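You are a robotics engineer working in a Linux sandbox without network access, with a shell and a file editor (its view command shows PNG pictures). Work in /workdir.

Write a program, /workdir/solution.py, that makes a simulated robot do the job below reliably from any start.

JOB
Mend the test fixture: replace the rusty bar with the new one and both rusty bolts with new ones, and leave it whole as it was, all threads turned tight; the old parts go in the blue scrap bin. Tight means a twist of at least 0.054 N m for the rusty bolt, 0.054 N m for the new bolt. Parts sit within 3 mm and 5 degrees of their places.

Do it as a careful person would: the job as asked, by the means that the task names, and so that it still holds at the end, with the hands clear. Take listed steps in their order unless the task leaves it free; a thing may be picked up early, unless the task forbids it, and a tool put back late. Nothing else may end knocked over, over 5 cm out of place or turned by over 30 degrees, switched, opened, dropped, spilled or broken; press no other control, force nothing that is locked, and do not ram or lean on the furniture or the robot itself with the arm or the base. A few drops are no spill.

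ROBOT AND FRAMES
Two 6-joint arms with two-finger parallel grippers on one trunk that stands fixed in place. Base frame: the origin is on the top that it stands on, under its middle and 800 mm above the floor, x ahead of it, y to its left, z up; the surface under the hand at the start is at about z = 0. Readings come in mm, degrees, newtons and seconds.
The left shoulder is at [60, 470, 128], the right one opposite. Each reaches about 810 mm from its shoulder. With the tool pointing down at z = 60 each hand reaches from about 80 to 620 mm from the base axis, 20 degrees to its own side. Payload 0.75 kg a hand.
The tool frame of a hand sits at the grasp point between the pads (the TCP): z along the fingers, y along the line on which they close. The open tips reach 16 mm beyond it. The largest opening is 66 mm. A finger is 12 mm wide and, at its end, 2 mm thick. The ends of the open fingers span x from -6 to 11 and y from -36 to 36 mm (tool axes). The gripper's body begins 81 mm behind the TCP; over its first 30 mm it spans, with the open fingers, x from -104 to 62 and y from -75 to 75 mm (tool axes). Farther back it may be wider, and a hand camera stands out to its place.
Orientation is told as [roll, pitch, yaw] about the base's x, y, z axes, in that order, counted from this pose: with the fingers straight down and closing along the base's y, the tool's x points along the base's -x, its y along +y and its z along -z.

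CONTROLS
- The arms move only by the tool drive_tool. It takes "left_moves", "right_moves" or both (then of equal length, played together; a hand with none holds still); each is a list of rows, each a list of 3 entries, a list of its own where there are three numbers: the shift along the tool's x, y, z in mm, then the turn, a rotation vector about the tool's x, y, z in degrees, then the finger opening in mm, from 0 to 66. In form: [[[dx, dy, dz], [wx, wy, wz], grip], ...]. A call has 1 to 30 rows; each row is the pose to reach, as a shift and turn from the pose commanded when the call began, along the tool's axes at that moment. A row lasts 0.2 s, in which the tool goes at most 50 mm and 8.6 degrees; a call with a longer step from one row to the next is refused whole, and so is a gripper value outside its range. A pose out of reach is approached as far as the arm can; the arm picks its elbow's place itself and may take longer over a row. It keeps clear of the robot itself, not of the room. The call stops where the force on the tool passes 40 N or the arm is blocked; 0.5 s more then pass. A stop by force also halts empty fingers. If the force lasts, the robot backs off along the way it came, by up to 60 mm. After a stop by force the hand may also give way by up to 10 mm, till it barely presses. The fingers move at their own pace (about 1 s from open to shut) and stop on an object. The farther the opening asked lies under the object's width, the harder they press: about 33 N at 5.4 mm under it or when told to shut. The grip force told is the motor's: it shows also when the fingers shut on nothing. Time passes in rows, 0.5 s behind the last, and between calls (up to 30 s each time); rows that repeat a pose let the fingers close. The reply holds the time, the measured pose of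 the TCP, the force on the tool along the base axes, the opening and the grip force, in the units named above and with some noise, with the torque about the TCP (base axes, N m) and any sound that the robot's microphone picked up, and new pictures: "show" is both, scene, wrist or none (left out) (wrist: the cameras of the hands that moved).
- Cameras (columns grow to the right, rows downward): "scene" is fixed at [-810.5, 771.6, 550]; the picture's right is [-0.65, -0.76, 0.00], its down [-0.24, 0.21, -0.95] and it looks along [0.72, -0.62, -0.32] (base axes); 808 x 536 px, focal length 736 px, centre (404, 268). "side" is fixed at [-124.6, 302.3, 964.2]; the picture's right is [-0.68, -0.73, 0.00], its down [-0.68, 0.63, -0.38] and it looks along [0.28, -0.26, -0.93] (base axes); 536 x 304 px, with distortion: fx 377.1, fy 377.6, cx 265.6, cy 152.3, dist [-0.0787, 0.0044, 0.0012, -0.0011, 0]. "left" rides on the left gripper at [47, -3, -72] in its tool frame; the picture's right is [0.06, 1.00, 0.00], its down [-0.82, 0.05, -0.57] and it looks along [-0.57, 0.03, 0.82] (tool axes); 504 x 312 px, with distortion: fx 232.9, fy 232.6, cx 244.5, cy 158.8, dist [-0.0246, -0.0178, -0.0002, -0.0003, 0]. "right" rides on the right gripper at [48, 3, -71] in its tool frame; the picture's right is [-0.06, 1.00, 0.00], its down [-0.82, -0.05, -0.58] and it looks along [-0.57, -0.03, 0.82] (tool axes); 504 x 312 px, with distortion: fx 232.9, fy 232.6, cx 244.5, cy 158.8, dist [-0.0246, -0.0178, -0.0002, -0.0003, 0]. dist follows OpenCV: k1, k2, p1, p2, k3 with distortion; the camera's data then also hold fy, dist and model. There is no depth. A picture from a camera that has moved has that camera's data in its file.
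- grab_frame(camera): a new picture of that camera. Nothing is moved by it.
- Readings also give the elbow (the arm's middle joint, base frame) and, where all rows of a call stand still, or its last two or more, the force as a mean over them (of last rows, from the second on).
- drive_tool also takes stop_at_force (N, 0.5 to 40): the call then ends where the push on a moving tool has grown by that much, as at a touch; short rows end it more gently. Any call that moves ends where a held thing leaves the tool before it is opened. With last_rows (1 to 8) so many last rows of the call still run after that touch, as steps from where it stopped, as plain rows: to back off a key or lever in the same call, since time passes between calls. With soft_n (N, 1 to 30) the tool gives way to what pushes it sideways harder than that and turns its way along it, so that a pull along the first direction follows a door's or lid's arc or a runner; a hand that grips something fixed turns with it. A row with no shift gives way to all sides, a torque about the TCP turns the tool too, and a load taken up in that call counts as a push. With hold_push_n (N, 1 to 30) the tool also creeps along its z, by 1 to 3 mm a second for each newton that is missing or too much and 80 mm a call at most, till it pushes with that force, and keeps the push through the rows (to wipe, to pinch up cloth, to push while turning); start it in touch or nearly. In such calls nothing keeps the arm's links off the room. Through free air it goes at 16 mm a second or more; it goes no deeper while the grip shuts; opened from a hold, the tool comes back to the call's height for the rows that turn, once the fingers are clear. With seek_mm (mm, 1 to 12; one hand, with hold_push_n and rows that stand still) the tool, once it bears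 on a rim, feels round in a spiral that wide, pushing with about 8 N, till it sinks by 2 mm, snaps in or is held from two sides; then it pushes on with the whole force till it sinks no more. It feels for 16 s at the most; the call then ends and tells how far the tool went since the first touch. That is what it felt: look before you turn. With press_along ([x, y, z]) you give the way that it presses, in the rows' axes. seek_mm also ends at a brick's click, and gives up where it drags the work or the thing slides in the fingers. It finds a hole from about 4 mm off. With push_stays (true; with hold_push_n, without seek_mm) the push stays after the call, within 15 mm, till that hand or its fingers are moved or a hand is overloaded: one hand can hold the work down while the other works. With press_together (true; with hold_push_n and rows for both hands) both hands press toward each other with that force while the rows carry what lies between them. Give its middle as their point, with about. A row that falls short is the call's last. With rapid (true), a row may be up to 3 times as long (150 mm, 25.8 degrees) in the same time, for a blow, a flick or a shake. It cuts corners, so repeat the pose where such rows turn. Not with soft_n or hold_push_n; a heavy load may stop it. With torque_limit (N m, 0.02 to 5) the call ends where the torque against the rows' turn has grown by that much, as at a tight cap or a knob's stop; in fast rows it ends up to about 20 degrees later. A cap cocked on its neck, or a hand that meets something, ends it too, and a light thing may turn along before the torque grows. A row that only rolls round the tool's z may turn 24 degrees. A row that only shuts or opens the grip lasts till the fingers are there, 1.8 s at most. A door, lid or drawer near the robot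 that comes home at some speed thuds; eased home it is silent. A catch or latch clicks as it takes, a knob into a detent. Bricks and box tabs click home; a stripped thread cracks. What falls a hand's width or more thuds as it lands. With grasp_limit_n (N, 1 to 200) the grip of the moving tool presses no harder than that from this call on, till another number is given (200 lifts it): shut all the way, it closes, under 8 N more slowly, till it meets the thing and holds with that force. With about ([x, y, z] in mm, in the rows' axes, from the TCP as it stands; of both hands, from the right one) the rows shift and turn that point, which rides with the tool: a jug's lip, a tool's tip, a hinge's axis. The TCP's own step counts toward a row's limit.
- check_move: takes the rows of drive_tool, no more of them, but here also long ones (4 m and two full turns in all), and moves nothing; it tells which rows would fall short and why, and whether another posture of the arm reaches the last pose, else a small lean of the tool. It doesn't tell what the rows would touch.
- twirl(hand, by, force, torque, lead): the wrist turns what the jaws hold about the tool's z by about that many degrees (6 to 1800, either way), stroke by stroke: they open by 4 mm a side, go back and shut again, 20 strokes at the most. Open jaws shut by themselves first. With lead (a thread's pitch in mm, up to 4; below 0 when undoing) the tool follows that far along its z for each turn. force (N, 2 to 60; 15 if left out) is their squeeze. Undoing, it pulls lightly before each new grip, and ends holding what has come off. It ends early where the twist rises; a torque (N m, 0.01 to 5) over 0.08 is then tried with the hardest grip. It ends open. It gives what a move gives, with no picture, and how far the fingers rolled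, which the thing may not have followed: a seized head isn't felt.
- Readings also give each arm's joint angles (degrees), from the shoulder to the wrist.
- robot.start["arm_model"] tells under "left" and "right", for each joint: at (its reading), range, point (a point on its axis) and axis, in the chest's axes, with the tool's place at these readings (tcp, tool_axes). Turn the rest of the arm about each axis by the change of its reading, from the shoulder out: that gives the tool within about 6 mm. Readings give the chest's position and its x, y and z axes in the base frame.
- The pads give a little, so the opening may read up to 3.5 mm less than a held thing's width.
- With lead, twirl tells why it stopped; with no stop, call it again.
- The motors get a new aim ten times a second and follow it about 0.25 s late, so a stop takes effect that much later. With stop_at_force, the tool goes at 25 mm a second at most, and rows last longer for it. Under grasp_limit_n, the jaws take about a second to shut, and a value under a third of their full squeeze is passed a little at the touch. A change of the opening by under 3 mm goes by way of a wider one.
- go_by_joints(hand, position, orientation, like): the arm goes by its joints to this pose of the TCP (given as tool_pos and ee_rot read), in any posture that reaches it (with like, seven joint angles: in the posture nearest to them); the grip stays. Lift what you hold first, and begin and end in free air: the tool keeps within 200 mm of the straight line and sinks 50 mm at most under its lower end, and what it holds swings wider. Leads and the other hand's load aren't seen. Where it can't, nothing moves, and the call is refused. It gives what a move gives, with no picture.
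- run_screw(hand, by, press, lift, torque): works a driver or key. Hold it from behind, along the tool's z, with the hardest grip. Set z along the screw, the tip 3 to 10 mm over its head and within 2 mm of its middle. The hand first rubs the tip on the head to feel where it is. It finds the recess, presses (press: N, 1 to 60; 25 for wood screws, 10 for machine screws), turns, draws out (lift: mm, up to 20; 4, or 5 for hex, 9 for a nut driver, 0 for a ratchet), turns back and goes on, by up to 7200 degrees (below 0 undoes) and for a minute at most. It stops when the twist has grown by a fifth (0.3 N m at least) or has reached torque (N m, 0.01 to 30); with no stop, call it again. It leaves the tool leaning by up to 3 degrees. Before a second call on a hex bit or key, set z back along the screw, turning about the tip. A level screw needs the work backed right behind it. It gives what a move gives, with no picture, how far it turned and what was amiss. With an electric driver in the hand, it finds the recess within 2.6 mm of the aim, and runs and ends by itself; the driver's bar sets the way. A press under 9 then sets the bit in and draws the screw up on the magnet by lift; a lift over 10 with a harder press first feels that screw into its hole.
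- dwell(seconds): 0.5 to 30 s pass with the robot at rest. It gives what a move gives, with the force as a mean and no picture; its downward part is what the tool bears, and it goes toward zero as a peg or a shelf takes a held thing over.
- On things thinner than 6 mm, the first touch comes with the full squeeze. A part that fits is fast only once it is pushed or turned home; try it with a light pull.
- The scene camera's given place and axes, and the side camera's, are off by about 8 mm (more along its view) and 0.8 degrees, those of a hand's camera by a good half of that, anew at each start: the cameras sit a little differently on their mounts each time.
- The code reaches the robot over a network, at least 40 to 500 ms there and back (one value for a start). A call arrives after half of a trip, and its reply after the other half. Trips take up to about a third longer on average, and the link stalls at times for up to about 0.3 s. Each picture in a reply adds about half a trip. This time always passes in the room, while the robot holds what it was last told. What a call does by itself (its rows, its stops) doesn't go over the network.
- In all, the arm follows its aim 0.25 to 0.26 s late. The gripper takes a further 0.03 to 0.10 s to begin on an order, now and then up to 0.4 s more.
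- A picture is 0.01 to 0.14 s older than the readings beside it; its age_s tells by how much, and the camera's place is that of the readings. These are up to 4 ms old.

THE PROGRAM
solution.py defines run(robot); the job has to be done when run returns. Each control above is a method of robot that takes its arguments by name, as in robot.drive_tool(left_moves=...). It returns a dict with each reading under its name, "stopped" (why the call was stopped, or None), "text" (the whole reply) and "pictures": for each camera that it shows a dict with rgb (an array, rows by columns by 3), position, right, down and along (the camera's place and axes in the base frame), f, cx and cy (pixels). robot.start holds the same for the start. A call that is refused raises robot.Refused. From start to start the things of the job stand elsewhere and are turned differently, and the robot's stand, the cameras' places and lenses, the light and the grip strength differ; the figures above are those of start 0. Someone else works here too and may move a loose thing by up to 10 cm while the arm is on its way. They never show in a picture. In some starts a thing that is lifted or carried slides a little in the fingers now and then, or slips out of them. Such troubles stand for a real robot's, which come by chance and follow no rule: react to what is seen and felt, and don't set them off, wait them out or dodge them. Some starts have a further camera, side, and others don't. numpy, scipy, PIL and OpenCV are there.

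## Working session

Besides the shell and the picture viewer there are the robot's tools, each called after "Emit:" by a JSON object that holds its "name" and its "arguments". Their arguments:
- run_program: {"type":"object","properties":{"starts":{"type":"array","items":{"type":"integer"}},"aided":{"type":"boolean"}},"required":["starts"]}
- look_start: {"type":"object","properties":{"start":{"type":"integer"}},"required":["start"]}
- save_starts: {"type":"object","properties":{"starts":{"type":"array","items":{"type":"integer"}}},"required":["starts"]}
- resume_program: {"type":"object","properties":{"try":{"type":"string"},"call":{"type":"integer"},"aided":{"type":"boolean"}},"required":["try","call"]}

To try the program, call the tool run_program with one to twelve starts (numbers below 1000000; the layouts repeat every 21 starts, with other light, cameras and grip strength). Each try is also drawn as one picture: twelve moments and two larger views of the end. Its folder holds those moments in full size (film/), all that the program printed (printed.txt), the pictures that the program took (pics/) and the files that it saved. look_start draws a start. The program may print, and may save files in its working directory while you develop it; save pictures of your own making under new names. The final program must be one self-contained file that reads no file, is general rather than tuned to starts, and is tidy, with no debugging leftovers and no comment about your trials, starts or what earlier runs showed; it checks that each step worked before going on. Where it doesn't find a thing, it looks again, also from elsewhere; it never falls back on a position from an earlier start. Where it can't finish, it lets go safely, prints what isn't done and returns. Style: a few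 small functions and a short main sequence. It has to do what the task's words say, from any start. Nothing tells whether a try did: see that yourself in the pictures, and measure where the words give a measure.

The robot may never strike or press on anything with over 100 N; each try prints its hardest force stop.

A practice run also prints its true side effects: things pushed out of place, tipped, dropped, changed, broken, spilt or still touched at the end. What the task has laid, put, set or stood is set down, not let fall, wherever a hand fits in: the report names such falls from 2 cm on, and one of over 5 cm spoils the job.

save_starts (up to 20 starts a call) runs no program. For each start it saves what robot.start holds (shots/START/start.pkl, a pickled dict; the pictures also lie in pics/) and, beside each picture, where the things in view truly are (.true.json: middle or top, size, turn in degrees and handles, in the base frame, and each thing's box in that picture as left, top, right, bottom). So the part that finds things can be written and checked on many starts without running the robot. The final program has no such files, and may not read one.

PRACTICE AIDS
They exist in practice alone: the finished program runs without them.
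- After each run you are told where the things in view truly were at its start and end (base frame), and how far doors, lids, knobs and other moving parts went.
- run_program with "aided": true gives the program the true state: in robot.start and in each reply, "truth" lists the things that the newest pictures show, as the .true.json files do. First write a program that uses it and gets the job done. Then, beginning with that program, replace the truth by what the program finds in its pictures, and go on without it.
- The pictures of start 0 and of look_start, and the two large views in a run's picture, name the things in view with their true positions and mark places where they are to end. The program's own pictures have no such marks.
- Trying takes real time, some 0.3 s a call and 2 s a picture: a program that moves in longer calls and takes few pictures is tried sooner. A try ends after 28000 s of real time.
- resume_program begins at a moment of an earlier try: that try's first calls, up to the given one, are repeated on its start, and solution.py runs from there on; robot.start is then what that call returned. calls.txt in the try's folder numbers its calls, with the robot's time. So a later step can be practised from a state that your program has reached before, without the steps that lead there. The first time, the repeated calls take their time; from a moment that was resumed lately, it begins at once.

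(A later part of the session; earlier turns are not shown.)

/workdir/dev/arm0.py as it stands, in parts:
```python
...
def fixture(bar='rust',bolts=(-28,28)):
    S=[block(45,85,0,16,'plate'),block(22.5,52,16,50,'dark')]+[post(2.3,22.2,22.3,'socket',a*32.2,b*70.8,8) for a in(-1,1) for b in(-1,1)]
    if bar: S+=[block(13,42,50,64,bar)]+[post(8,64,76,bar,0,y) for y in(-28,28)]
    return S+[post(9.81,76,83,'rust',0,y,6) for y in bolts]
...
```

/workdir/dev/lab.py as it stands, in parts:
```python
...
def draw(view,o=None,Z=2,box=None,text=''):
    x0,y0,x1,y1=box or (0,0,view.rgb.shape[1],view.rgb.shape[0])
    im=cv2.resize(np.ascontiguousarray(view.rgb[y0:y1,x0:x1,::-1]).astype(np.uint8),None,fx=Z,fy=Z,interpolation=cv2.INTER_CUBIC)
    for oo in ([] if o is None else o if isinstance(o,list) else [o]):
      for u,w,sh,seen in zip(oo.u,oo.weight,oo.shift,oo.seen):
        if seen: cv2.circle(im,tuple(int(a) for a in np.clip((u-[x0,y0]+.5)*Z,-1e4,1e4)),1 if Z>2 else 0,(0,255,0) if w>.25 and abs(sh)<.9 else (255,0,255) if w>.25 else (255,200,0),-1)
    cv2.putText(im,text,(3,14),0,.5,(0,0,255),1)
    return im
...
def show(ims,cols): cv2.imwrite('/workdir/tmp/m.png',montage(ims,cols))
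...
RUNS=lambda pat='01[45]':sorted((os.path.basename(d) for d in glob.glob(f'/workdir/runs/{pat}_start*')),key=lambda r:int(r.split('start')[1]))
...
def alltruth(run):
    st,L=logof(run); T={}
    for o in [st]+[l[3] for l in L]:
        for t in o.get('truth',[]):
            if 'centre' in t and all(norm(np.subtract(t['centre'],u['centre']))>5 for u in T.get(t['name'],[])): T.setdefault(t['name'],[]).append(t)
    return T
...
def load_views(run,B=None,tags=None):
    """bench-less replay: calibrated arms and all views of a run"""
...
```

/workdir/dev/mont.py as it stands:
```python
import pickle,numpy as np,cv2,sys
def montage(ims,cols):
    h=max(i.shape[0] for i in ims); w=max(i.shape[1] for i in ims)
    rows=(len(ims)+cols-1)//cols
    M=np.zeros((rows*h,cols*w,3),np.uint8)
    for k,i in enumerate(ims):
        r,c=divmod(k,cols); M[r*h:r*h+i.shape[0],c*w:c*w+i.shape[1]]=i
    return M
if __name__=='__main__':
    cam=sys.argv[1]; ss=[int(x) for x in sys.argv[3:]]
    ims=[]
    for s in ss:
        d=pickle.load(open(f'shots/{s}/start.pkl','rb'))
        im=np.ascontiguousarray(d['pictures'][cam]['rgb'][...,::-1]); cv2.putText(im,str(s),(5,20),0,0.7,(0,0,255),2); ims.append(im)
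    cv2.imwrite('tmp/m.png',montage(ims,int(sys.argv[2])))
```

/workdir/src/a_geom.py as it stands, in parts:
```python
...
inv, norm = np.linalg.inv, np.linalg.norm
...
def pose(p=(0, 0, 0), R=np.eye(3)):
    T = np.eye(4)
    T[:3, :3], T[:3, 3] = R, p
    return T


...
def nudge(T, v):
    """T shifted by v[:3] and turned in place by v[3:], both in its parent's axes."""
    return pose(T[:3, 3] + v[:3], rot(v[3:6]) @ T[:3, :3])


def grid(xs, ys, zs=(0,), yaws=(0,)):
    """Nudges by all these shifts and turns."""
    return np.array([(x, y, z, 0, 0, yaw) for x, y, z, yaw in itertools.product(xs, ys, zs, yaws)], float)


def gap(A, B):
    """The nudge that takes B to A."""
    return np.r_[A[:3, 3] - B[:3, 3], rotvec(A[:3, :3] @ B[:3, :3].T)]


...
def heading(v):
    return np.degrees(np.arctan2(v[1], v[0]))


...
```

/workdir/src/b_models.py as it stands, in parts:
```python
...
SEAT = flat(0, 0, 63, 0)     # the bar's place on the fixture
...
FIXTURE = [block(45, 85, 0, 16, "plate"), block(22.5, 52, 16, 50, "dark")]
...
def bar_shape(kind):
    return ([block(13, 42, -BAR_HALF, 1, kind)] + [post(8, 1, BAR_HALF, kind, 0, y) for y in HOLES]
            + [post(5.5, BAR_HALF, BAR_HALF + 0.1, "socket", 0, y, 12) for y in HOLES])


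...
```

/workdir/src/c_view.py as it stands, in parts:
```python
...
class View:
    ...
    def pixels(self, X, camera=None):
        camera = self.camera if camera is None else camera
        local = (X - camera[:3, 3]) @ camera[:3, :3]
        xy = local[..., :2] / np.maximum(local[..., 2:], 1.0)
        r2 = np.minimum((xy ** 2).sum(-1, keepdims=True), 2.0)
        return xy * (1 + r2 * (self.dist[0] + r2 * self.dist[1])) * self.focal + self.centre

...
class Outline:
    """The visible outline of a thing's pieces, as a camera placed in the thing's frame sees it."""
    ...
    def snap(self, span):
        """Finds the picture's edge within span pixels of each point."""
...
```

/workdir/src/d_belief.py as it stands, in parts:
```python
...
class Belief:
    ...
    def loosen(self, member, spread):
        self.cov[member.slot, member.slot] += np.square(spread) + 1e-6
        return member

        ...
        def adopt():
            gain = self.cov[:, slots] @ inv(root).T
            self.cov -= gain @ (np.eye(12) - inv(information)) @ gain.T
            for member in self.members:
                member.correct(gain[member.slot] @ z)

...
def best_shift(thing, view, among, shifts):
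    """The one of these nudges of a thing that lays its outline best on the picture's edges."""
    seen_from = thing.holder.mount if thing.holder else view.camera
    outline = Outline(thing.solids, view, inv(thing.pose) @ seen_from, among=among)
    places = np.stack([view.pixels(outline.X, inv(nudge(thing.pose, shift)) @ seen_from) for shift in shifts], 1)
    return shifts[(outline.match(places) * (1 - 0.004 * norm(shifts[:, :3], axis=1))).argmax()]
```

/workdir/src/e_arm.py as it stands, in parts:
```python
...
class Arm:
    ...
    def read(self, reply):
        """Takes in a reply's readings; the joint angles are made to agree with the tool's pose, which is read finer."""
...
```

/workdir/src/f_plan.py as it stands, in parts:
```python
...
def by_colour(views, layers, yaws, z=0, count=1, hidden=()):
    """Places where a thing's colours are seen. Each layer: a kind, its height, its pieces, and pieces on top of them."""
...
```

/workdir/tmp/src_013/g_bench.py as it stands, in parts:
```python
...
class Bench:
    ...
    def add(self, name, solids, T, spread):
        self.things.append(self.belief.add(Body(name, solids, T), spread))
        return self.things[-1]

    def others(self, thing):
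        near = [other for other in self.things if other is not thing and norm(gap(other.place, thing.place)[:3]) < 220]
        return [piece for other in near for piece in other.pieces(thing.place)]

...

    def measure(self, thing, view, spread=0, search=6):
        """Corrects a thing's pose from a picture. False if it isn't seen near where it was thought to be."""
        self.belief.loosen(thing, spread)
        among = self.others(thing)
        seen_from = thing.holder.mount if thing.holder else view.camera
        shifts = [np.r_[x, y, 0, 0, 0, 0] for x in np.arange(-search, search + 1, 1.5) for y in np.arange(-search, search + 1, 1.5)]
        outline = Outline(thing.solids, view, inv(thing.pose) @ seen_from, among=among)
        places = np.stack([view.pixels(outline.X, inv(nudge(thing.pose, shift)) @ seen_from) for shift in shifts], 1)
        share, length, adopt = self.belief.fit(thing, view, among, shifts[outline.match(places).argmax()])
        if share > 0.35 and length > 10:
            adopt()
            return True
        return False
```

```bash
cd /workdir && python - <<'E'
s=open('src/g_bench.py').read()
a=s.index('    def measure(self')
s=s[:a]+'''    def fit(self, thing, view, search=6, guess=None):
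        """Fits a thing to a picture, searching so many mm round its place, or round a guess of it."""
        among, known = self.others(thing), thing.pose
        thing.pose = known if guess is None else guess
        steps = np.linspace(-search, search, 9)
        start = nudge(thing.pose, best_shift(thing, view, among, grid(steps, steps)))
        thing.pose = known
        return self.belief.fit(thing, view, among, gap(start, known))

    def measure(self, thing, view, spread=0, search=6, guess=None):
        """Corrects a thing's pose from a picture. False if it isn't seen near where it was thought to be."""
        self.belief.loosen(thing, spread)
        fit = self.fit(thing, view, search, guess)
        if fit.share > 0.35 and fit.length > 10:
            fit.adopt()
            return True
        return False
'''
open('src/g_bench.py','w').write(s)
E
cd dev && cat >> lab.py <<'E'
def tie(b,V):
    b.fixture=b.bar=None; out=[]
    for A in(b.left,b.right):
        own=[v for v in V if v.owner is A and v.tag=='survey'][:5][::-1]
        (s,P),v=max(((by_colour([v],[('dark',50,FIXTURE[1:2],[]),('plate',16,FIXTURE[:1],[])],np.arange(-90,90,6))[0],v) for v in own[:2]),key=lambda x:x[0][0])
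        if b.fixture is None:
            b.fixture=b.add('test fixture',FIXTURE,P,[30,30,.02,.02,.02,8]); b.bar=b.add('rusty bar',bar_shape('hidden'),P@SEAT,0)
        for w in [v]+[w for w in own if w is not v]:
            g=P if w is v else None
            b.bar.pose=(b.fixture.pose if g is None else g)@SEAT
            f=b.fit(b.fixture,w,9,g); out.append(f'{f.share:.2f}/{f.length}/{f.surprise:.1f}')
            if f.share>.35: f.adopt()
    b.bar.pose=b.fixture.pose@SEAT
    return out
E
cat > t26.py <<'E'
from lab import *
for run in RUNS():
    b,V=load_views(run); T=alltruth(run); o=tie(b,V); print(run[4:],(b.fixture.pose[:2,3]-T['test fixture'][0]['centre'][:2]).round(1),round(heading(b.fixture.pose[:3,0]),1),*o)
    print('      ',b.left.offsets.round(1),b.right.offsets.round(1))
E
python t26.py
```

```text
start1 [-4.   3.3] 0.5 0.66/374/1.0 0.67/354/3.0 0.71/336/2.9 0.74/321/3.0 0.77/300/3.5 0.75/280/2.0 0.78/298/2.8 0.81/286/1.4 0.73/275/1.8 0.68/260/0.9
       [ 0.3 -0.7  1.5 -1.7 -0.1  2.8] [-0.2 -0.7  1.4  0.1 -0.6  1.7]
start2 [6.5 7.3] 0.5 0.59/337/1.6 0.49/354/1.7 0.57/320/1.7 0.62/300/2.6 0.56/283/3.5 0.62/294/2.1 0.59/230/1.7 0.64/304/4.2 0.73/290/1.7 0.59/280/5.1
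       [-0.7  0.2 -1.4  0.1  0.6  0.2] [-0.   0.7 -0.5  0.3 -1.5 -3.3]
start3 [12.4  0.2] 1.4 0.77/347/0.9 0.79/332/1.1 0.82/316/2.0 0.78/296/2.0 0.78/276/1.3 0.40/307/2.8 0.34/238/3.8 0.31/306/3.4 0.35/294/2.9 0.30/280/4.5
       [-1.4 -0.3  0.3  0.1  0.3  2. ] [ 1.4 -0.4 -0.7  0.7  1.1 -3.4]
start4 [0.  1.9] 0.4 0.79/353/1.4 0.87/331/1.5 0.81/315/1.2 0.81/296/1.6 0.80/277/1.2 0.63/308/2.8 0.62/229/0.9 0.75/304/2.1 0.78/292/1.3 0.75/280/1.1
       [-0.6 -0.9  0.6  1.1  0.4  1.8] [-0.7 -1.1  0.8  3.7 -1.3  0.1]
start5 [-3.7  0.1] -0.0 0.71/367/2.9 0.75/343/2.4 0.82/325/1.6 0.78/308/2.4 0.75/287/2.0 0.70/269/2.5 0.78/312/2.2 0.79/292/2.4 0.79/280/1.1 0.78/268/1.5
       [-0.9 -1.2  0.9  3.4  0.2 -1.5] [-0.7 -1.2  0.9  2.5  0.2  0.1]
start6 [1.4 6.6] 0.8 0.64/334/0.9 0.75/369/1.9 0.65/340/2.3 0.75/324/4.7 0.74/308/3.0 0.49/276/2.4 0.41/298/5.9 0.51/286/2.6 0.33/279/5.8 0.11/260/5.6
       [ 0.3 -0.9  0.8 -2.6  0.4 -0.3] [ 0.7 -0.   0.5 -0.8 -0.8  3.6]
start7 [-0.4  0.2] 0.0 0.60/330/2.4 0.71/366/2.2 0.71/339/3.0 0.68/321/4.2 0.68/301/3.7 0.33/283/2.2 0.72/298/3.8 0.81/284/2.0 0.72/270/1.1 0.69/260/2.0
       [-0.6 -0.8  0.6  1.8 -0.3  0.3] [ 0.2 -0.2  0.7 -1.5 -0.1 -4.8]
start8 [0.7 1.2] 0.5 0.80/347/1.1 0.85/332/1.5 0.75/316/2.8 0.82/298/2.3 0.85/280/1.7 0.62/304/2.0 0.55/238/1.1 0.79/304/5.3 0.78/291/2.6 0.68/279/2.7
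       [-0.3 -0.5  0.5 -1.2  1.3  1.7] [-0.2 -0.5  0.4  2.  -1.3  0.6]
start9 [-0.   6.7] -0.3 0.70/374/2.0 0.65/307/1.8 0.80/343/2.7 0.71/325/2.0 0.69/308/3.0 0.61/302/4.3 0.68/299/2.1 0.74/287/2.1 0.73/279/1.5 0.64/260/1.4
       [ 1.7 -1.3  0.6 -2.2 -2.  -1.3] [-2.1 -1.1  0.6  6.5 -0.1 -2.2]
start10 [-0.3  4.1] -0.2 0.81/352/1.0 0.81/335/2.9 0.85/317/2.6 0.85/298/1.2 0.84/278/1.6 0.39/242/4.1 0.33/347/3.0 0.22/304/2.3 0.26/295/2.3 0.33/281/2.5
       [ 0.8 -1.1  1.1 -1.2 -1.5 -1.6] [ 0.4 -0.  -1.4  3.   3.8  0.3]
start11 [3.1 8.3] 0.7 0.59/334/1.5 0.55/350/2.2 0.59/319/2.1 0.62/299/2.0 0.61/280/1.5 0.68/324/2.1 0.57/242/2.3 0.74/302/2.5 0.69/291/3.0 0.60/278/5.4
       [-0.4  0.3 -0.9 -1.8  1.6  5.1] [-0.3 -0.2  0.6  1.2 -1.8  0.8]
start12 [4.5 8.6] 0.6 0.59/336/1.3 0.61/322/2.5 0.65/302/2.1 0.65/289/1.5 0.62/274/3.6 0.65/272/2.7 0.56/165/2.9 0.69/335/1.7 0.73/298/2.6 0.60/287/6.0
       [-0.8 -0.6  0.1  0.1  2.2 -1.2] [ 0.5  1.1 -0.5 -1.8 -1.1 -1.1]
start13 [-5.1  2.9] 0.2 0.68/345/0.9 0.72/366/3.0 0.68/340/2.6 0.77/325/3.4 0.65/302/2.4 0.71/334/3.3 0.63/300/3.0 0.69/287/1.0 0.54/276/0.8 0.46/260/2.4
       [ 0.2 -1.   1.4 -0.3 -0.5 -0.2] [-0.7 -0.7  0.8  2.5  0.5  0.4]
```

```bash
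cd /workdir/dev && cat >> lab.py <<'E'
def crop(v,thing,among=(),Z=4,R=(50,75),text='',camera=None,centre=(0,0,30)):
    cam=inv(thing.pose)@(thing.holder.mount if thing.holder else v.camera) if camera is None else camera
    c=v.pixels(np.array([centre],float),cam)[0].round().astype(int); x0=int(np.clip(c[0]-R[0],0,504-2*R[0])); y0=int(np.clip(c[1]-R[1],0,312-2*R[1]))
    return draw(v,Outline(thing.solids,v,cam,among=among).snap(2),Z,(x0,y0,x0+2*R[0],y0+2*R[1]),text)
E
cat > t27.py <<'E'
from lab import *
ims=[]
for run,ii in [('014_start3',(4,8,9)),('015_start10',(9,)),('015_start11',(4,8)),('014_start4',(4,8))]:
    b,V=load_views(run); tie(b,V)
    for i in ii: ims.append(crop(V[i],b.fixture,b.others(b.fixture),text=f'{run} {i}',R=(48,70)))
show(ims,4)
E
python t27.py
```

```text
(no output)
```

View /workdir/tmp/m.png

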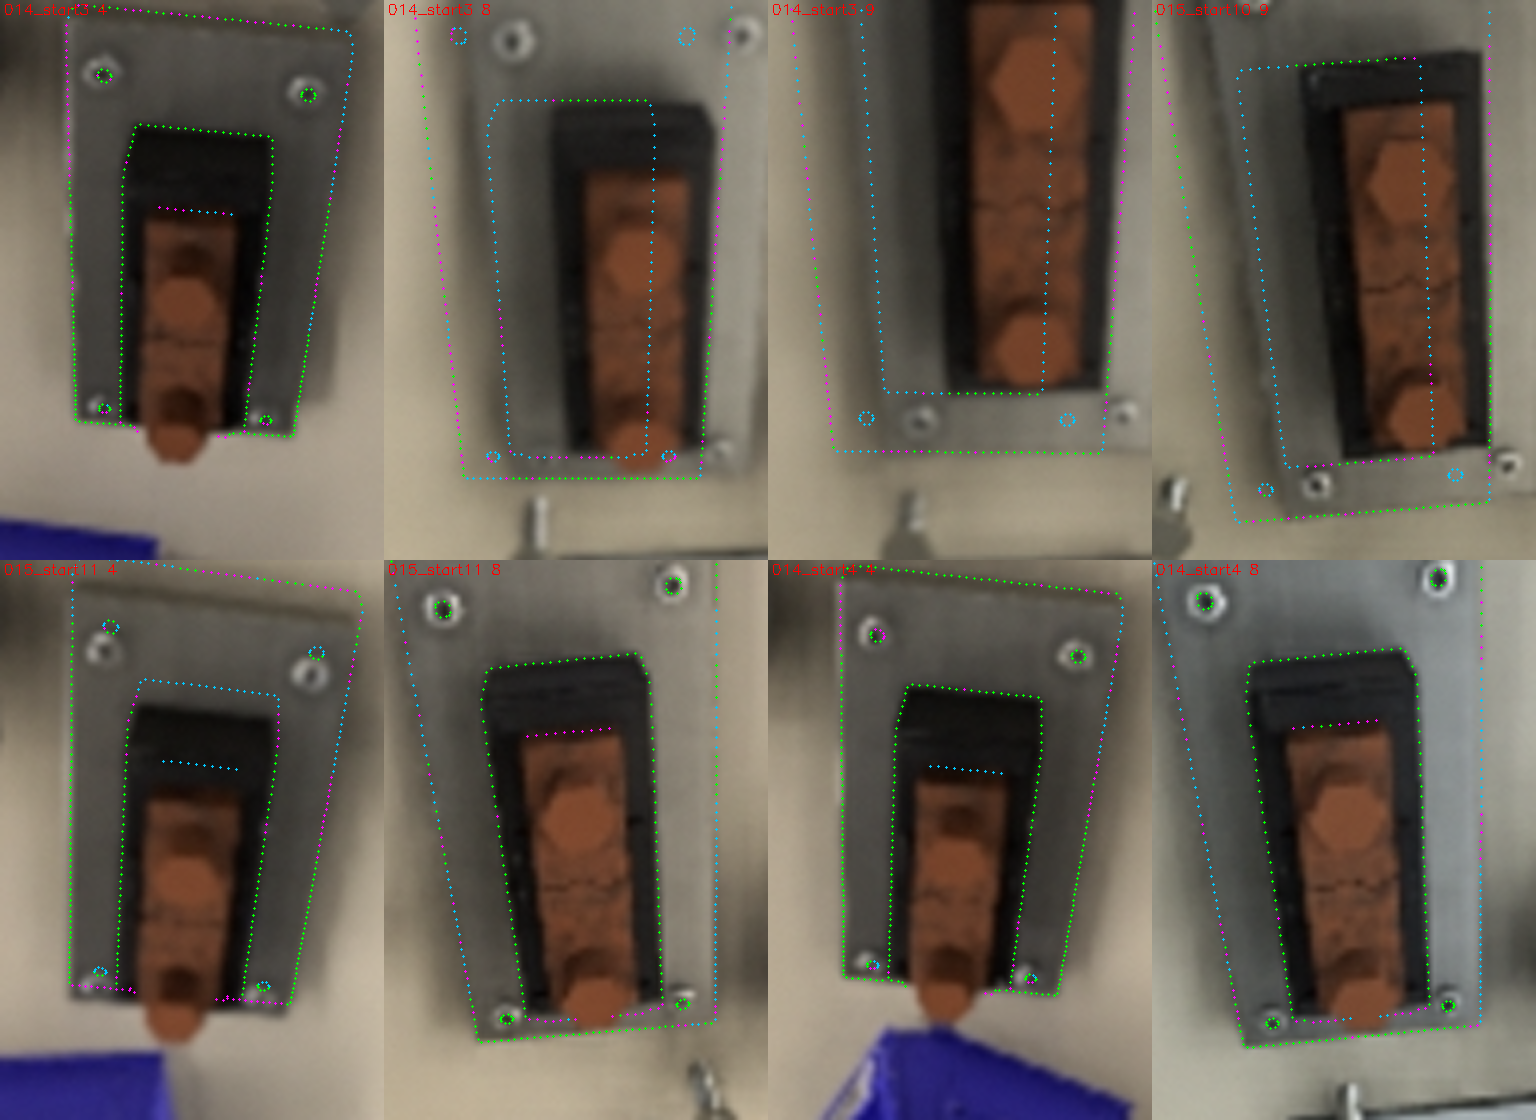

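```bash
cd /workdir && wc -l src/* dev/*.py && cat src/a_geom.py src/b_models.py
```

```text
   138 src/a_geom.py
    49 src/b_models.py
   135 src/c_view.py
    80 src/d_belief.py
   192 src/e_arm.py
    71 src/f_plan.py
    77 src/g_bench.py
   211 src/h_job.py
    76 dev/arm0.py
    31 dev/base.py
    15 dev/crop.py
    15 dev/e1.py
    30 dev/e2.py
    14 dev/e3.py
    17 dev/e4.py
    13 dev/e5.py
    27 dev/e6.py
    17 dev/e7.py
    38 dev/e8.py
    34 dev/e9.py
    45 dev/fit0.py
    58 dev/harness.py
    98 dev/lab.py
    23 dev/lib.py
     7 dev/mk.py
    15 dev/mont.py
     9 dev/mp.py
    16 dev/sel.py
     7 dev/summ.py
    16 dev/t1.py
     6 dev/t10.py
     9 dev/t11.py
    46 dev/t12.py
    12 dev/t13.py
     5 dev/t14.py
    16 dev/t15.py
     9 dev/t16.py
    11 dev/t17.py
    25 dev/t18.py
    30 dev/t19.py
    63 dev/t2.py
     4 dev/t20.py
    10 dev/t21.py
     7 dev/t22.py
    12 dev/t23.py
    17 dev/t24.py
     9 dev/t25.py
     4 dev/t26.py
     6 dev/t27.py
    15 dev/t3.py
    63 dev/t4.py
    54 dev/t5.py
    24 dev/t6.py
    18 dev/t7.py
    14 dev/t8.py
     8 dev/t9.py
    14 dev/vis0.py
  2085 total
import copy
import itertools
from types import SimpleNamespace

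import cv2
import numpy as np
from scipy import ndimage
from scipy.spatial import ConvexHull
from scipy.spatial.transform import Rotation

# ---------------------------------------------------------------- poses

UP = np.array([0.0, 0.0, 1.0])
DOWN_POSE = np.diag([-1.0, 1.0, -1.0])
inv, norm = np.linalg.inv, np.linalg.norm


def unit(v):
    return v / norm(v, axis=-1, keepdims=True)


def rot(vector):
    """Rotation matrix of a rotation vector in degrees."""
    return cv2.Rodrigues(np.radians(np.array(vector, float)))[0]


def rotvec(R):
    return Rotation.from_matrix(R[:3, :3]).as_rotvec(degrees=True)


def pose(p=(0, 0, 0), R=np.eye(3)):
    T = np.eye(4)
    T[:3, :3], T[:3, 3] = R, p
    return T


def flat(x, y, z, yaw):
    return pose((x, y, z), rot((0, 0, yaw)))


def raised(T, height):
    return pose((0, 0, height)) @ T


def facing(yaw, pitch=0):
    """The tool's orientation with its camera looking toward yaw, the fingers leaning that way by pitch."""
    return rot((0, 0, yaw)) @ rot((0, -pitch, 0)) @ DOWN_POSE


def nudge(T, v):
    """T shifted by v[:3] and turned in place by v[3:], both in its parent's axes."""
    return pose(T[:3, 3] + v[:3], rot(v[3:6]) @ T[:3, :3])


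def grid(xs, ys, zs=(0,), yaws=(0,)):
    """Nudges by all these shifts and turns."""
    return np.array([(x, y, z, 0, 0, yaw) for x, y, z, yaw in itertools.product(xs, ys, zs, yaws)], float)


def gap(A, B):
    """The nudge that takes B to A."""
    return np.r_[A[:3, 3] - B[:3, 3], rotvec(A[:3, :3] @ B[:3, :3].T)]


def apply(T, X):
    return np.asarray(X, float) @ T[:3, :3].T + T[:3, 3]


def heading(v):
    return np.degrees(np.arctan2(v[1], v[0]))


def ramp(x, low, high):
    return np.clip((x - low) / (high - low), 0, 1)


def wrap(angle, period=360):
    return (angle + period / 2) % period - period / 2


def angle_between(a, b):
    return np.degrees(np.arccos(np.clip(unit(a) @ unit(b), -1, 1)))


# ---------------------------------------------------------------- shapes

class Solid:
    """A convex piece of a thing; its kind tells how its outline looks."""

    def __init__(self, points, kind):
        self.points, self.kind = np.asarray(points, float), kind
        hull = ConvexHull(self.points)
        self.faces, self.middle = hull.equations, self.points.mean(0)
        self.planes = np.unique(hull.equations.round(6), axis=0)
        face, corner = np.nonzero(hull.neighbors > np.arange(len(self.faces))[:, None])
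        self.sides = np.c_[face, hull.neighbors[face, corner]]
        self.ends = self.points[np.c_[hull.simplices[face, (corner + 1) % 3],
                                      hull.simplices[face, (corner + 2) % 3]]]

    def moved(self, T, kind=None):
        return Solid(apply(T, self.points), kind or self.kind)

    def hit(self, eye, rays):
        """How far along each ray the piece is met; inf where it is missed."""
        slope = rays @ self.planes[:, :3].T
        t = -(self.planes[:, :3] @ eye + self.planes[:, 3]) / np.where(slope == 0, 1e-12, slope)
        near, far = np.where(slope < 0, t, 0).max(1), np.where(slope >= 0, t, np.inf).min(1)
        return np.where(near < far, near, np.inf)

    def rim(self, eye, step):
        """Points on the outline seen from eye, each with its way along and its way out."""
        front = self.faces[:, :3] @ eye + self.faces[:, 3] > 0
        a, b = self.ends[front[self.sides[:, 0]] != front[self.sides[:, 1]]].transpose(1, 0, 2)
        count = np.maximum(1, np.round(norm(np.cross(b - a, unit(a - eye)), axis=1) / step)).astype(int)
        edge = np.repeat(np.arange(len(a)), count)
        share = (np.arange(len(edge)) - (np.cumsum(count) - count)[edge] + 0.5) / count[edge]
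        X, along = a[edge] + (b - a)[edge] * share[:, None], unit(b - a)[edge]
        out = unit(np.cross(along, X - eye))
        return X, along, out * np.sign(((X - self.middle) * out).sum(1))[:, None]

    def depth(self, X):
        """How deep each point lies inside; below zero it is outside."""
        return -(X @ self.planes[:, :3].T + self.planes[:, 3]).max(-1)

    def wire(self):
        """Points along the edges."""
        return np.linspace(self.ends[:, 0], self.ends[:, 1], 7).reshape(-1, 3)


def block(half_x, half_y, z0, z1, kind, x=0, y=0):
    return Solid([(x + a, y + b, z) for a in (-half_x, half_x) for b in (-half_y, half_y)
                  for z in (z0, z1)], kind)


def post(radius, z0, z1, kind, x=0, y=0, sides=16):
    a = np.arange(sides) * 2 * np.pi / sides
    return Solid([(x + radius * c, y + radius * s, z) for c, s in zip(np.cos(a), np.sin(a))
                  for z in (z0, z1)], kind)
# ---------------------------------------------------------------- the parts, each in its own frame

HOLES = (-28, 28)
SEAT = flat(0, 0, 63, 0)     # the bar's place on the fixture
BAR_HALF = 13                # from the bar's middle to its foot and to the tops of its bosses
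TIP, HEAD = 37.5, 3.5        # from the middle of a bolt's head to its tip and to the head's faces
PAD = np.array([4, 0, 11])   # where the pads bear, in the tool's frame

FIXTURE = [block(45, 85, 0, 16, "plate"), block(22.5, 52, 16, 50, "dark")]
FIXTURE += [block(17, 3.5, 50, 54, "dark", 0, y) for y in (-47, 47)]
FIXTURE += [post(2.3, 22.2, 22.3, "socket", x, y, 8) for x in (-32.2, 32.2) for y in (-70.8, 70.8)]
BIN = [Solid([(x, y, z) for x in (-52, 52) for y, z in ((-61, 0), (57, 0), (-69, 31), (-58, 76), (59, 76))], "blue"),
       block(52.5, 6, 64, 76, "blue", 0, 63.5)]
BOARD = [block(55, 65, 0, 8, "board"), block(13, 55, 8, 24, "strip", 32)]
WORK_AREA = block(100, 350, -1, 0, "bench", 120)
TRUNK = [post(48, 0, 105, "trunk"), Solid([*post(26, 105, 106, "").points, *block(60, 90, 500, 501, "", -90).points], "trunk")]
SURROUNDINGS = TRUNK + [block(900, 900, -50, 0, "bench"),
                        Solid([(x, y, z) for y in (-130, 500) for x, z in ((245, 0), (410, 265), (450, 0))], "far side")]


def bar_shape(kind):
    return ([block(13, 42, -BAR_HALF, 1, kind)] + [post(8, 1, BAR_HALF, kind, 0, y) for y in HOLES]
            + [post(5.5, BAR_HALF, BAR_HALF + 0.1, "socket", 0, y, 12) for y in HOLES])


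def bolt_shape(kind):
    return [post(5, -TIP, -HEAD, kind), post(9.81, -HEAD, HEAD, kind, sides=6)]


def both_fingers(opening, *parts):
    return [Solid((np.array(part) + (0, opening / 2, 0)) * (1, side, 1), "dark") for part in parts for side in (-1, 1)]


def fingers(opening):
    """The fingers as their own hand's camera sees them: the two ends, then the two roots."""
    return both_fingers(
        opening,
        [(9.2, 0, 17), (9.2, 1, 17.2), (-0.6, 0, 16.2), (-0.6, 2, 16), (16.4, 17.8, -20), (16, 3.5, -20),
         (-17.6, 4.6, -30), (-17, 20, -30)],
        [(17, 3.5, -20), (-17.6, 4.6, -30), (22, 22, -22), (22, 60, -30), (-17, 60, -30), (27, 5, -45),
         (27, 60, -45), (-26, 6, -55), (-26, 60, -55), (20, 5, -62), (20, 60, -62)])


def hand(opening):
    """The room that the whole hand takes up."""
    finger = [(x, y, z) for xs, ys, z in (((-1, 9), (0, 2), 17), ((-27, 26), (0, 36), -62)) for x in xs for y in ys]
    mount = [(x, y, z) for x, z in ((-30, -95), (-104, -100), (-118, -125), (-100, -150), (30, -200)) for y in (-27, 27)]
    return both_fingers(opening, finger) + [block(32, 73, -111, -62, "hand"), block(20, 22, -100, -62, "hand", 42),
                                            Solid(mount, "hand")]
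```

```bash
cd /workdir && cat src/c_view.py src/d_belief.py
```

```text
# ---------------------------------------------------------------- pictures

# How the colour changes from inside a kind of piece to outside it (weights of R, G, B).
LOOKS = {"dark": (0.33, 0.33, 0.33), "plate": (0.33, 0.33, 0.33), "socket": (0.33, 0.33, 0.33),
         "rust": (-2.0, 2.0, 0.0), "brass": (-0.5, -0.7, 1.2), "blue": (0.4, 0.4, -0.8),
         "board": (0.7, 0.2, -0.6), "steel": (0.0, 0.0, 0.0)}


def told_camera(picture):
    axes = np.array([picture[k] for k in ("right", "down", "along")]).T
    return pose(picture["position"], Rotation.from_matrix(axes).as_matrix())


class View:
    """A picture with its lens; place(change) gives its camera's pose as its owner is corrected."""

    def __init__(self, picture, owner, place):
        self.rgb, self.owner, self.place = picture["rgb"].astype(np.float32), owner, place
        self.focal = np.array([picture["f"], picture.get("fy", picture["f"])])
        self.centre = np.array([picture["cx"], picture["cy"]])
        self.dist = np.array(picture.get("dist", np.zeros(5)), float)
        self.slopes = self.tints = None
        self.hide([])

    @property
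    def camera(self):
        return self.place(np.zeros(6))

    def pixels(self, X, camera=None):
        camera = self.camera if camera is None else camera
        local = (X - camera[:3, 3]) @ camera[:3, :3]
        xy = local[..., :2] / np.maximum(local[..., 2:], 1.0)
        r2 = np.minimum((xy ** 2).sum(-1, keepdims=True), 2.0)
        return xy * (1 + r2 * (self.dist[0] + r2 * self.dist[1])) * self.focal + self.centre

    def rays(self, pixels):
        xy = seen = (np.asarray(pixels, float) - self.centre) / self.focal
        for _ in range(6):
            r2 = (xy ** 2).sum(-1, keepdims=True)
            xy = seen / (1 + r2 * (self.dist[0] + r2 * self.dist[1]))
        return np.concatenate([xy, np.ones_like(r2)], -1) @ self.camera[:3, :3].T

    def on_level(self, pixels, z):
        rays, eye = self.rays(pixels), self.camera[:3, 3]
        return eye + rays * (z - eye[2]) / np.minimum(rays[..., 2:], -1e-3)

    def at(self, image, pixels):
        u = np.clip(pixels + 0.5, 0, np.array(self.clear.shape[::-1]) - 1).astype(int)
        return image[u[..., 1], u[..., 0]]

    def mask(self, solids, camera=None, grow=0):
        mask = np.zeros_like(self.clear)
        for solid in solids:
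            corners = np.clip(self.pixels(solid.points, camera), -5000, 5000)
            cv2.fillConvexPoly(mask, cv2.convexHull(np.round(corners).astype(np.int32)), 1)
        return cv2.dilate(mask, np.ones((2 * grow + 1,) * 2, np.uint8))

    def hide(self, solids, camera=None):
        """Marks all of the picture as clear but its border and these pieces."""
        self.clear = np.pad(np.ones(np.subtract(self.rgb.shape[:2], 4), np.uint8), 2)
        self.clear &= 1 - self.mask(solids, camera, 3)

    def tint(self, kind):
        """How well each pixel has the colour of a kind of piece, from 0 to 1."""
        if self.tints is None:
            r, g, b = np.log((cv2.GaussianBlur(self.rgb, (0, 0), 0.7) + 8) / (self.owner.white + 8)).transpose(2, 0, 1)
            red, yellow, light = r - g, g - b, (r + g + b) / 3
            rust = ramp(red, 0.18, 0.36) * ramp(red - 0.6 * yellow, 0, 0.15)
            brass = ramp(yellow, 0.15, 0.4) * ramp(red - 0.6 * yellow, 0.1, -0.05)
            blue = ramp(-yellow, 0.3, 0.6)
            self.tints = {"rust": rust, "brass": brass, "blue": blue,
                          "board": ramp(b - r, 0.06, 0.14) * ramp(light, -0.55, -0.35) * (1 - blue),
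                          "dark": np.maximum.reduce([ramp(light, -0.9, -1.3) * (1 - blue), rust, brass]),
                          "plate": np.maximum(ramp(light, -0.25, -0.55) * (1 - blue), brass)}
        return self.tints[kind]

    def gradient(self, pixels):
        """Colour slopes at these pixels: [..., colour, (right, down)]."""
        if self.slopes is None:
            soft = cv2.GaussianBlur(self.rgb, (0, 0), 1.0)
            self.slopes = np.stack([cv2.Sobel(soft, -1, 1, 0), cv2.Sobel(soft, -1, 0, 1)], -1) / 8
        return self.at(self.slopes, pixels)


class Outline:
    """The visible outline of a thing's pieces, as a camera placed in the thing's frame sees it."""

    def __init__(self, solids, view, camera, step=2.5, among=()):
        eye, every = camera[:3, 3], [*solids, *among]
        rims = [solid.rim(eye, step / 2 if solid.kind == "socket" else step) for solid in solids]
        X, along, out = (np.concatenate(part) for part in zip(*rims))
        owner = np.repeat(np.arange(len(solids)), [len(rim[0]) for rim in rims])
        kinds = np.array([solid.kind for solid in every] + ["nothing"])

        def first_hit(offset):
            hits = np.array([solid.hit(eye, X + offset * out - eye) for solid in every])
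            return np.where(np.isfinite(hits.min(0)), hits.argmin(0), -1), hits.min(0)

        inside, (outside, how_far), beyond = first_hit(-0.3)[0], first_hit(0.3), first_hit(1.2)[0]
        keep = (inside == owner) & (kinds[outside] != kinds[owner]) & (how_far > 0.97)
        keep &= (kinds[beyond] == kinds[outside]) & np.isin(kinds[owner], list(LOOKS))
        self.take(view, camera, X[keep], along[keep], out[keep], kinds[owner][keep])

    def take(self, view, camera, X, along, out, kinds):
        self.view, self.X, self.kinds, self.u = view, X, kinds, view.pixels(X, camera)
        across = unit(view.pixels(X + 0.1 * along, camera) - self.u + 1e-9)[:, ::-1] * (1, -1)
        self.normal = across * np.sign(((view.pixels(X + 0.1 * out, camera) - self.u) * across).sum(1))[:, None]
        self.look = np.array([LOOKS[kind] for kind in kinds]).reshape(-1, 3)

    def contrast(self, change):
        """Strength of colour changes [point, ..., colour] in the way each point expects them."""
        look = self.look.reshape(-1, *[1] * (change.ndim - 2), 3)
        return np.where(look.any(-1), (change * look).sum(-1), np.abs(change).max(-1))

    def match(self, u):
        """How well the outline fits the picture at each of several places u[point, place]."""
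        change = (self.view.gradient(u) * self.normal[:, None, None]).sum(-1)
        return (np.clip(self.contrast(change), 0, 8) * self.view.at(self.view.clear, u)).sum(0) / 8

    def snap(self, span):
        """Finds the picture's edge within span pixels of each point."""
        s = np.arange(-span - 1.5, span + 1.75, 0.5)
        path = (self.u[:, None] + self.normal[:, None] * s[:, None]).astype(np.float32)
        colours = cv2.remap(self.view.rgb, path, None, cv2.INTER_LINEAR) if len(path) else np.zeros((0, len(s), 3))
        strength, s = self.contrast(colours[:, 4:] - colours[:, :-4]), s[2:-2]
        k = (strength * np.exp(-0.5 * (s / span) ** 2))[:, 1:-1].argmax(1) + 1
        a, b, c = (strength[np.arange(len(k)), k + j] for j in (-1, 0, 1))
        self.shift = s[k] + 0.25 * np.clip((a - c) / np.minimum(a - 2 * b + c, -1e-6), -2, 2)
        self.edge = self.u + self.normal * self.shift[:, None]
        self.seen = self.view.at(self.view.clear, self.u) * self.view.at(self.view.clear, self.edge) > 0
        self.weight = self.seen * np.clip((b - 4) / 16, 0, 1)
        return self

    def misfit(self, camera):
        return ((self.view.pixels(self.X, camera) - self.edge) * self.normal).sum(1) * self.weight
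# ---------------------------------------------------------------- estimation

class Body:
    """A thing with its pose: in the room, or in the tool's frame while an arm holds it."""

    def __init__(self, name, solids, T):
        self.name, self.solids, self.pose, self.holder = name, solids, T, None

    def correct(self, change):
        self.pose = nudge(self.pose, change)

    @property
    def place(self):
        return self.holder.pose @ self.pose if self.holder else self.pose

    def pieces(self, frame=np.eye(4), kind=None):
        T = inv(frame) @ self.place
        return [solid.moved(T, kind) for solid in self.solids]


class Belief:
    """One Gaussian over the errors of all poses and joint readings, six numbers for each member."""

    def __init__(self):
        self.members, self.cov = [], np.zeros((0, 0))

    def add(self, member, spread):
        member.slot = len(self.cov) + np.arange(6)
        self.members.append(member)
        self.cov = np.pad(self.cov, (0, 6))
        return self.loosen(member, spread)

    def reset(self, member, T, spread):
        member.pose = T
        self.cov[member.slot], self.cov[:, member.slot] = 0, 0
        return self.loosen(member, spread)

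    def loosen(self, member, spread):
        self.cov[member.slot, member.slot] += np.square(spread) + 1e-6
        return member

    def fit(self, thing, view, among=(), shift=np.zeros(6), spans=(5, 3, 2, 2)):
        """Lays the thing's outline on the picture's edges, beginning with the thing nudged by shift.

        Gives the share of the outline that fits, its length in points, and a function that adopts the result."""
        slots = np.r_[thing.slot, view.owner.slot]
        root = np.linalg.cholesky(self.cov[np.ix_(slots, slots)])
        z = np.linalg.solve(root, np.r_[shift, np.zeros(6)])

        def camera(z):
            seen_from = thing.holder.mount if thing.holder else view.place(root[6:] @ z)
            return inv(nudge(thing.pose, root[:6] @ z)) @ seen_from

        for span in spans:
            outline = Outline(thing.solids, view, camera(z), among=among).snap(span)
            trust = min(1.0, 60 / max(1, outline.weight.sum())) / (0.2 * span) ** 2
            for _ in range(3):
                misfit = outline.misfit(camera(z))
                J = np.array([outline.misfit(camera(z + 0.01 * e)) - misfit for e in np.eye(12)]) / 0.01
                weighted = J * trust / (1 + (misfit * 4 / span) ** 2)
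                information = weighted @ J.T + np.eye(12)
                z = z - np.linalg.solve(information, weighted @ misfit + z)

        def adopt():
            gain = self.cov[:, slots] @ inv(root).T
            self.cov -= gain @ (np.eye(12) - inv(information)) @ gain.T
            for member in self.members:
                member.correct(gain[member.slot] @ z)

        good = (outline.weight > 0.25) & (abs(outline.misfit(camera(z))) < 0.9 * outline.weight)
        return SimpleNamespace(share=good.sum() / max(1, outline.seen.sum()), length=outline.seen.sum(), adopt=adopt,
                               pose=nudge(thing.pose, root[:6] @ z), surprise=norm(z))


def best_shift(thing, view, among, shifts):
    """The one of these nudges of a thing that lays its outline best on the picture's edges."""
    seen_from = thing.holder.mount if thing.holder else view.camera
    outline = Outline(thing.solids, view, inv(thing.pose) @ seen_from, among=among)
    places = np.stack([view.pixels(outline.X, inv(nudge(thing.pose, shift)) @ seen_from) for shift in shifts], 1)
    return shifts[(outline.match(places) * (1 - 0.004 * norm(shifts[:, :3], axis=1))).argmax()]
```

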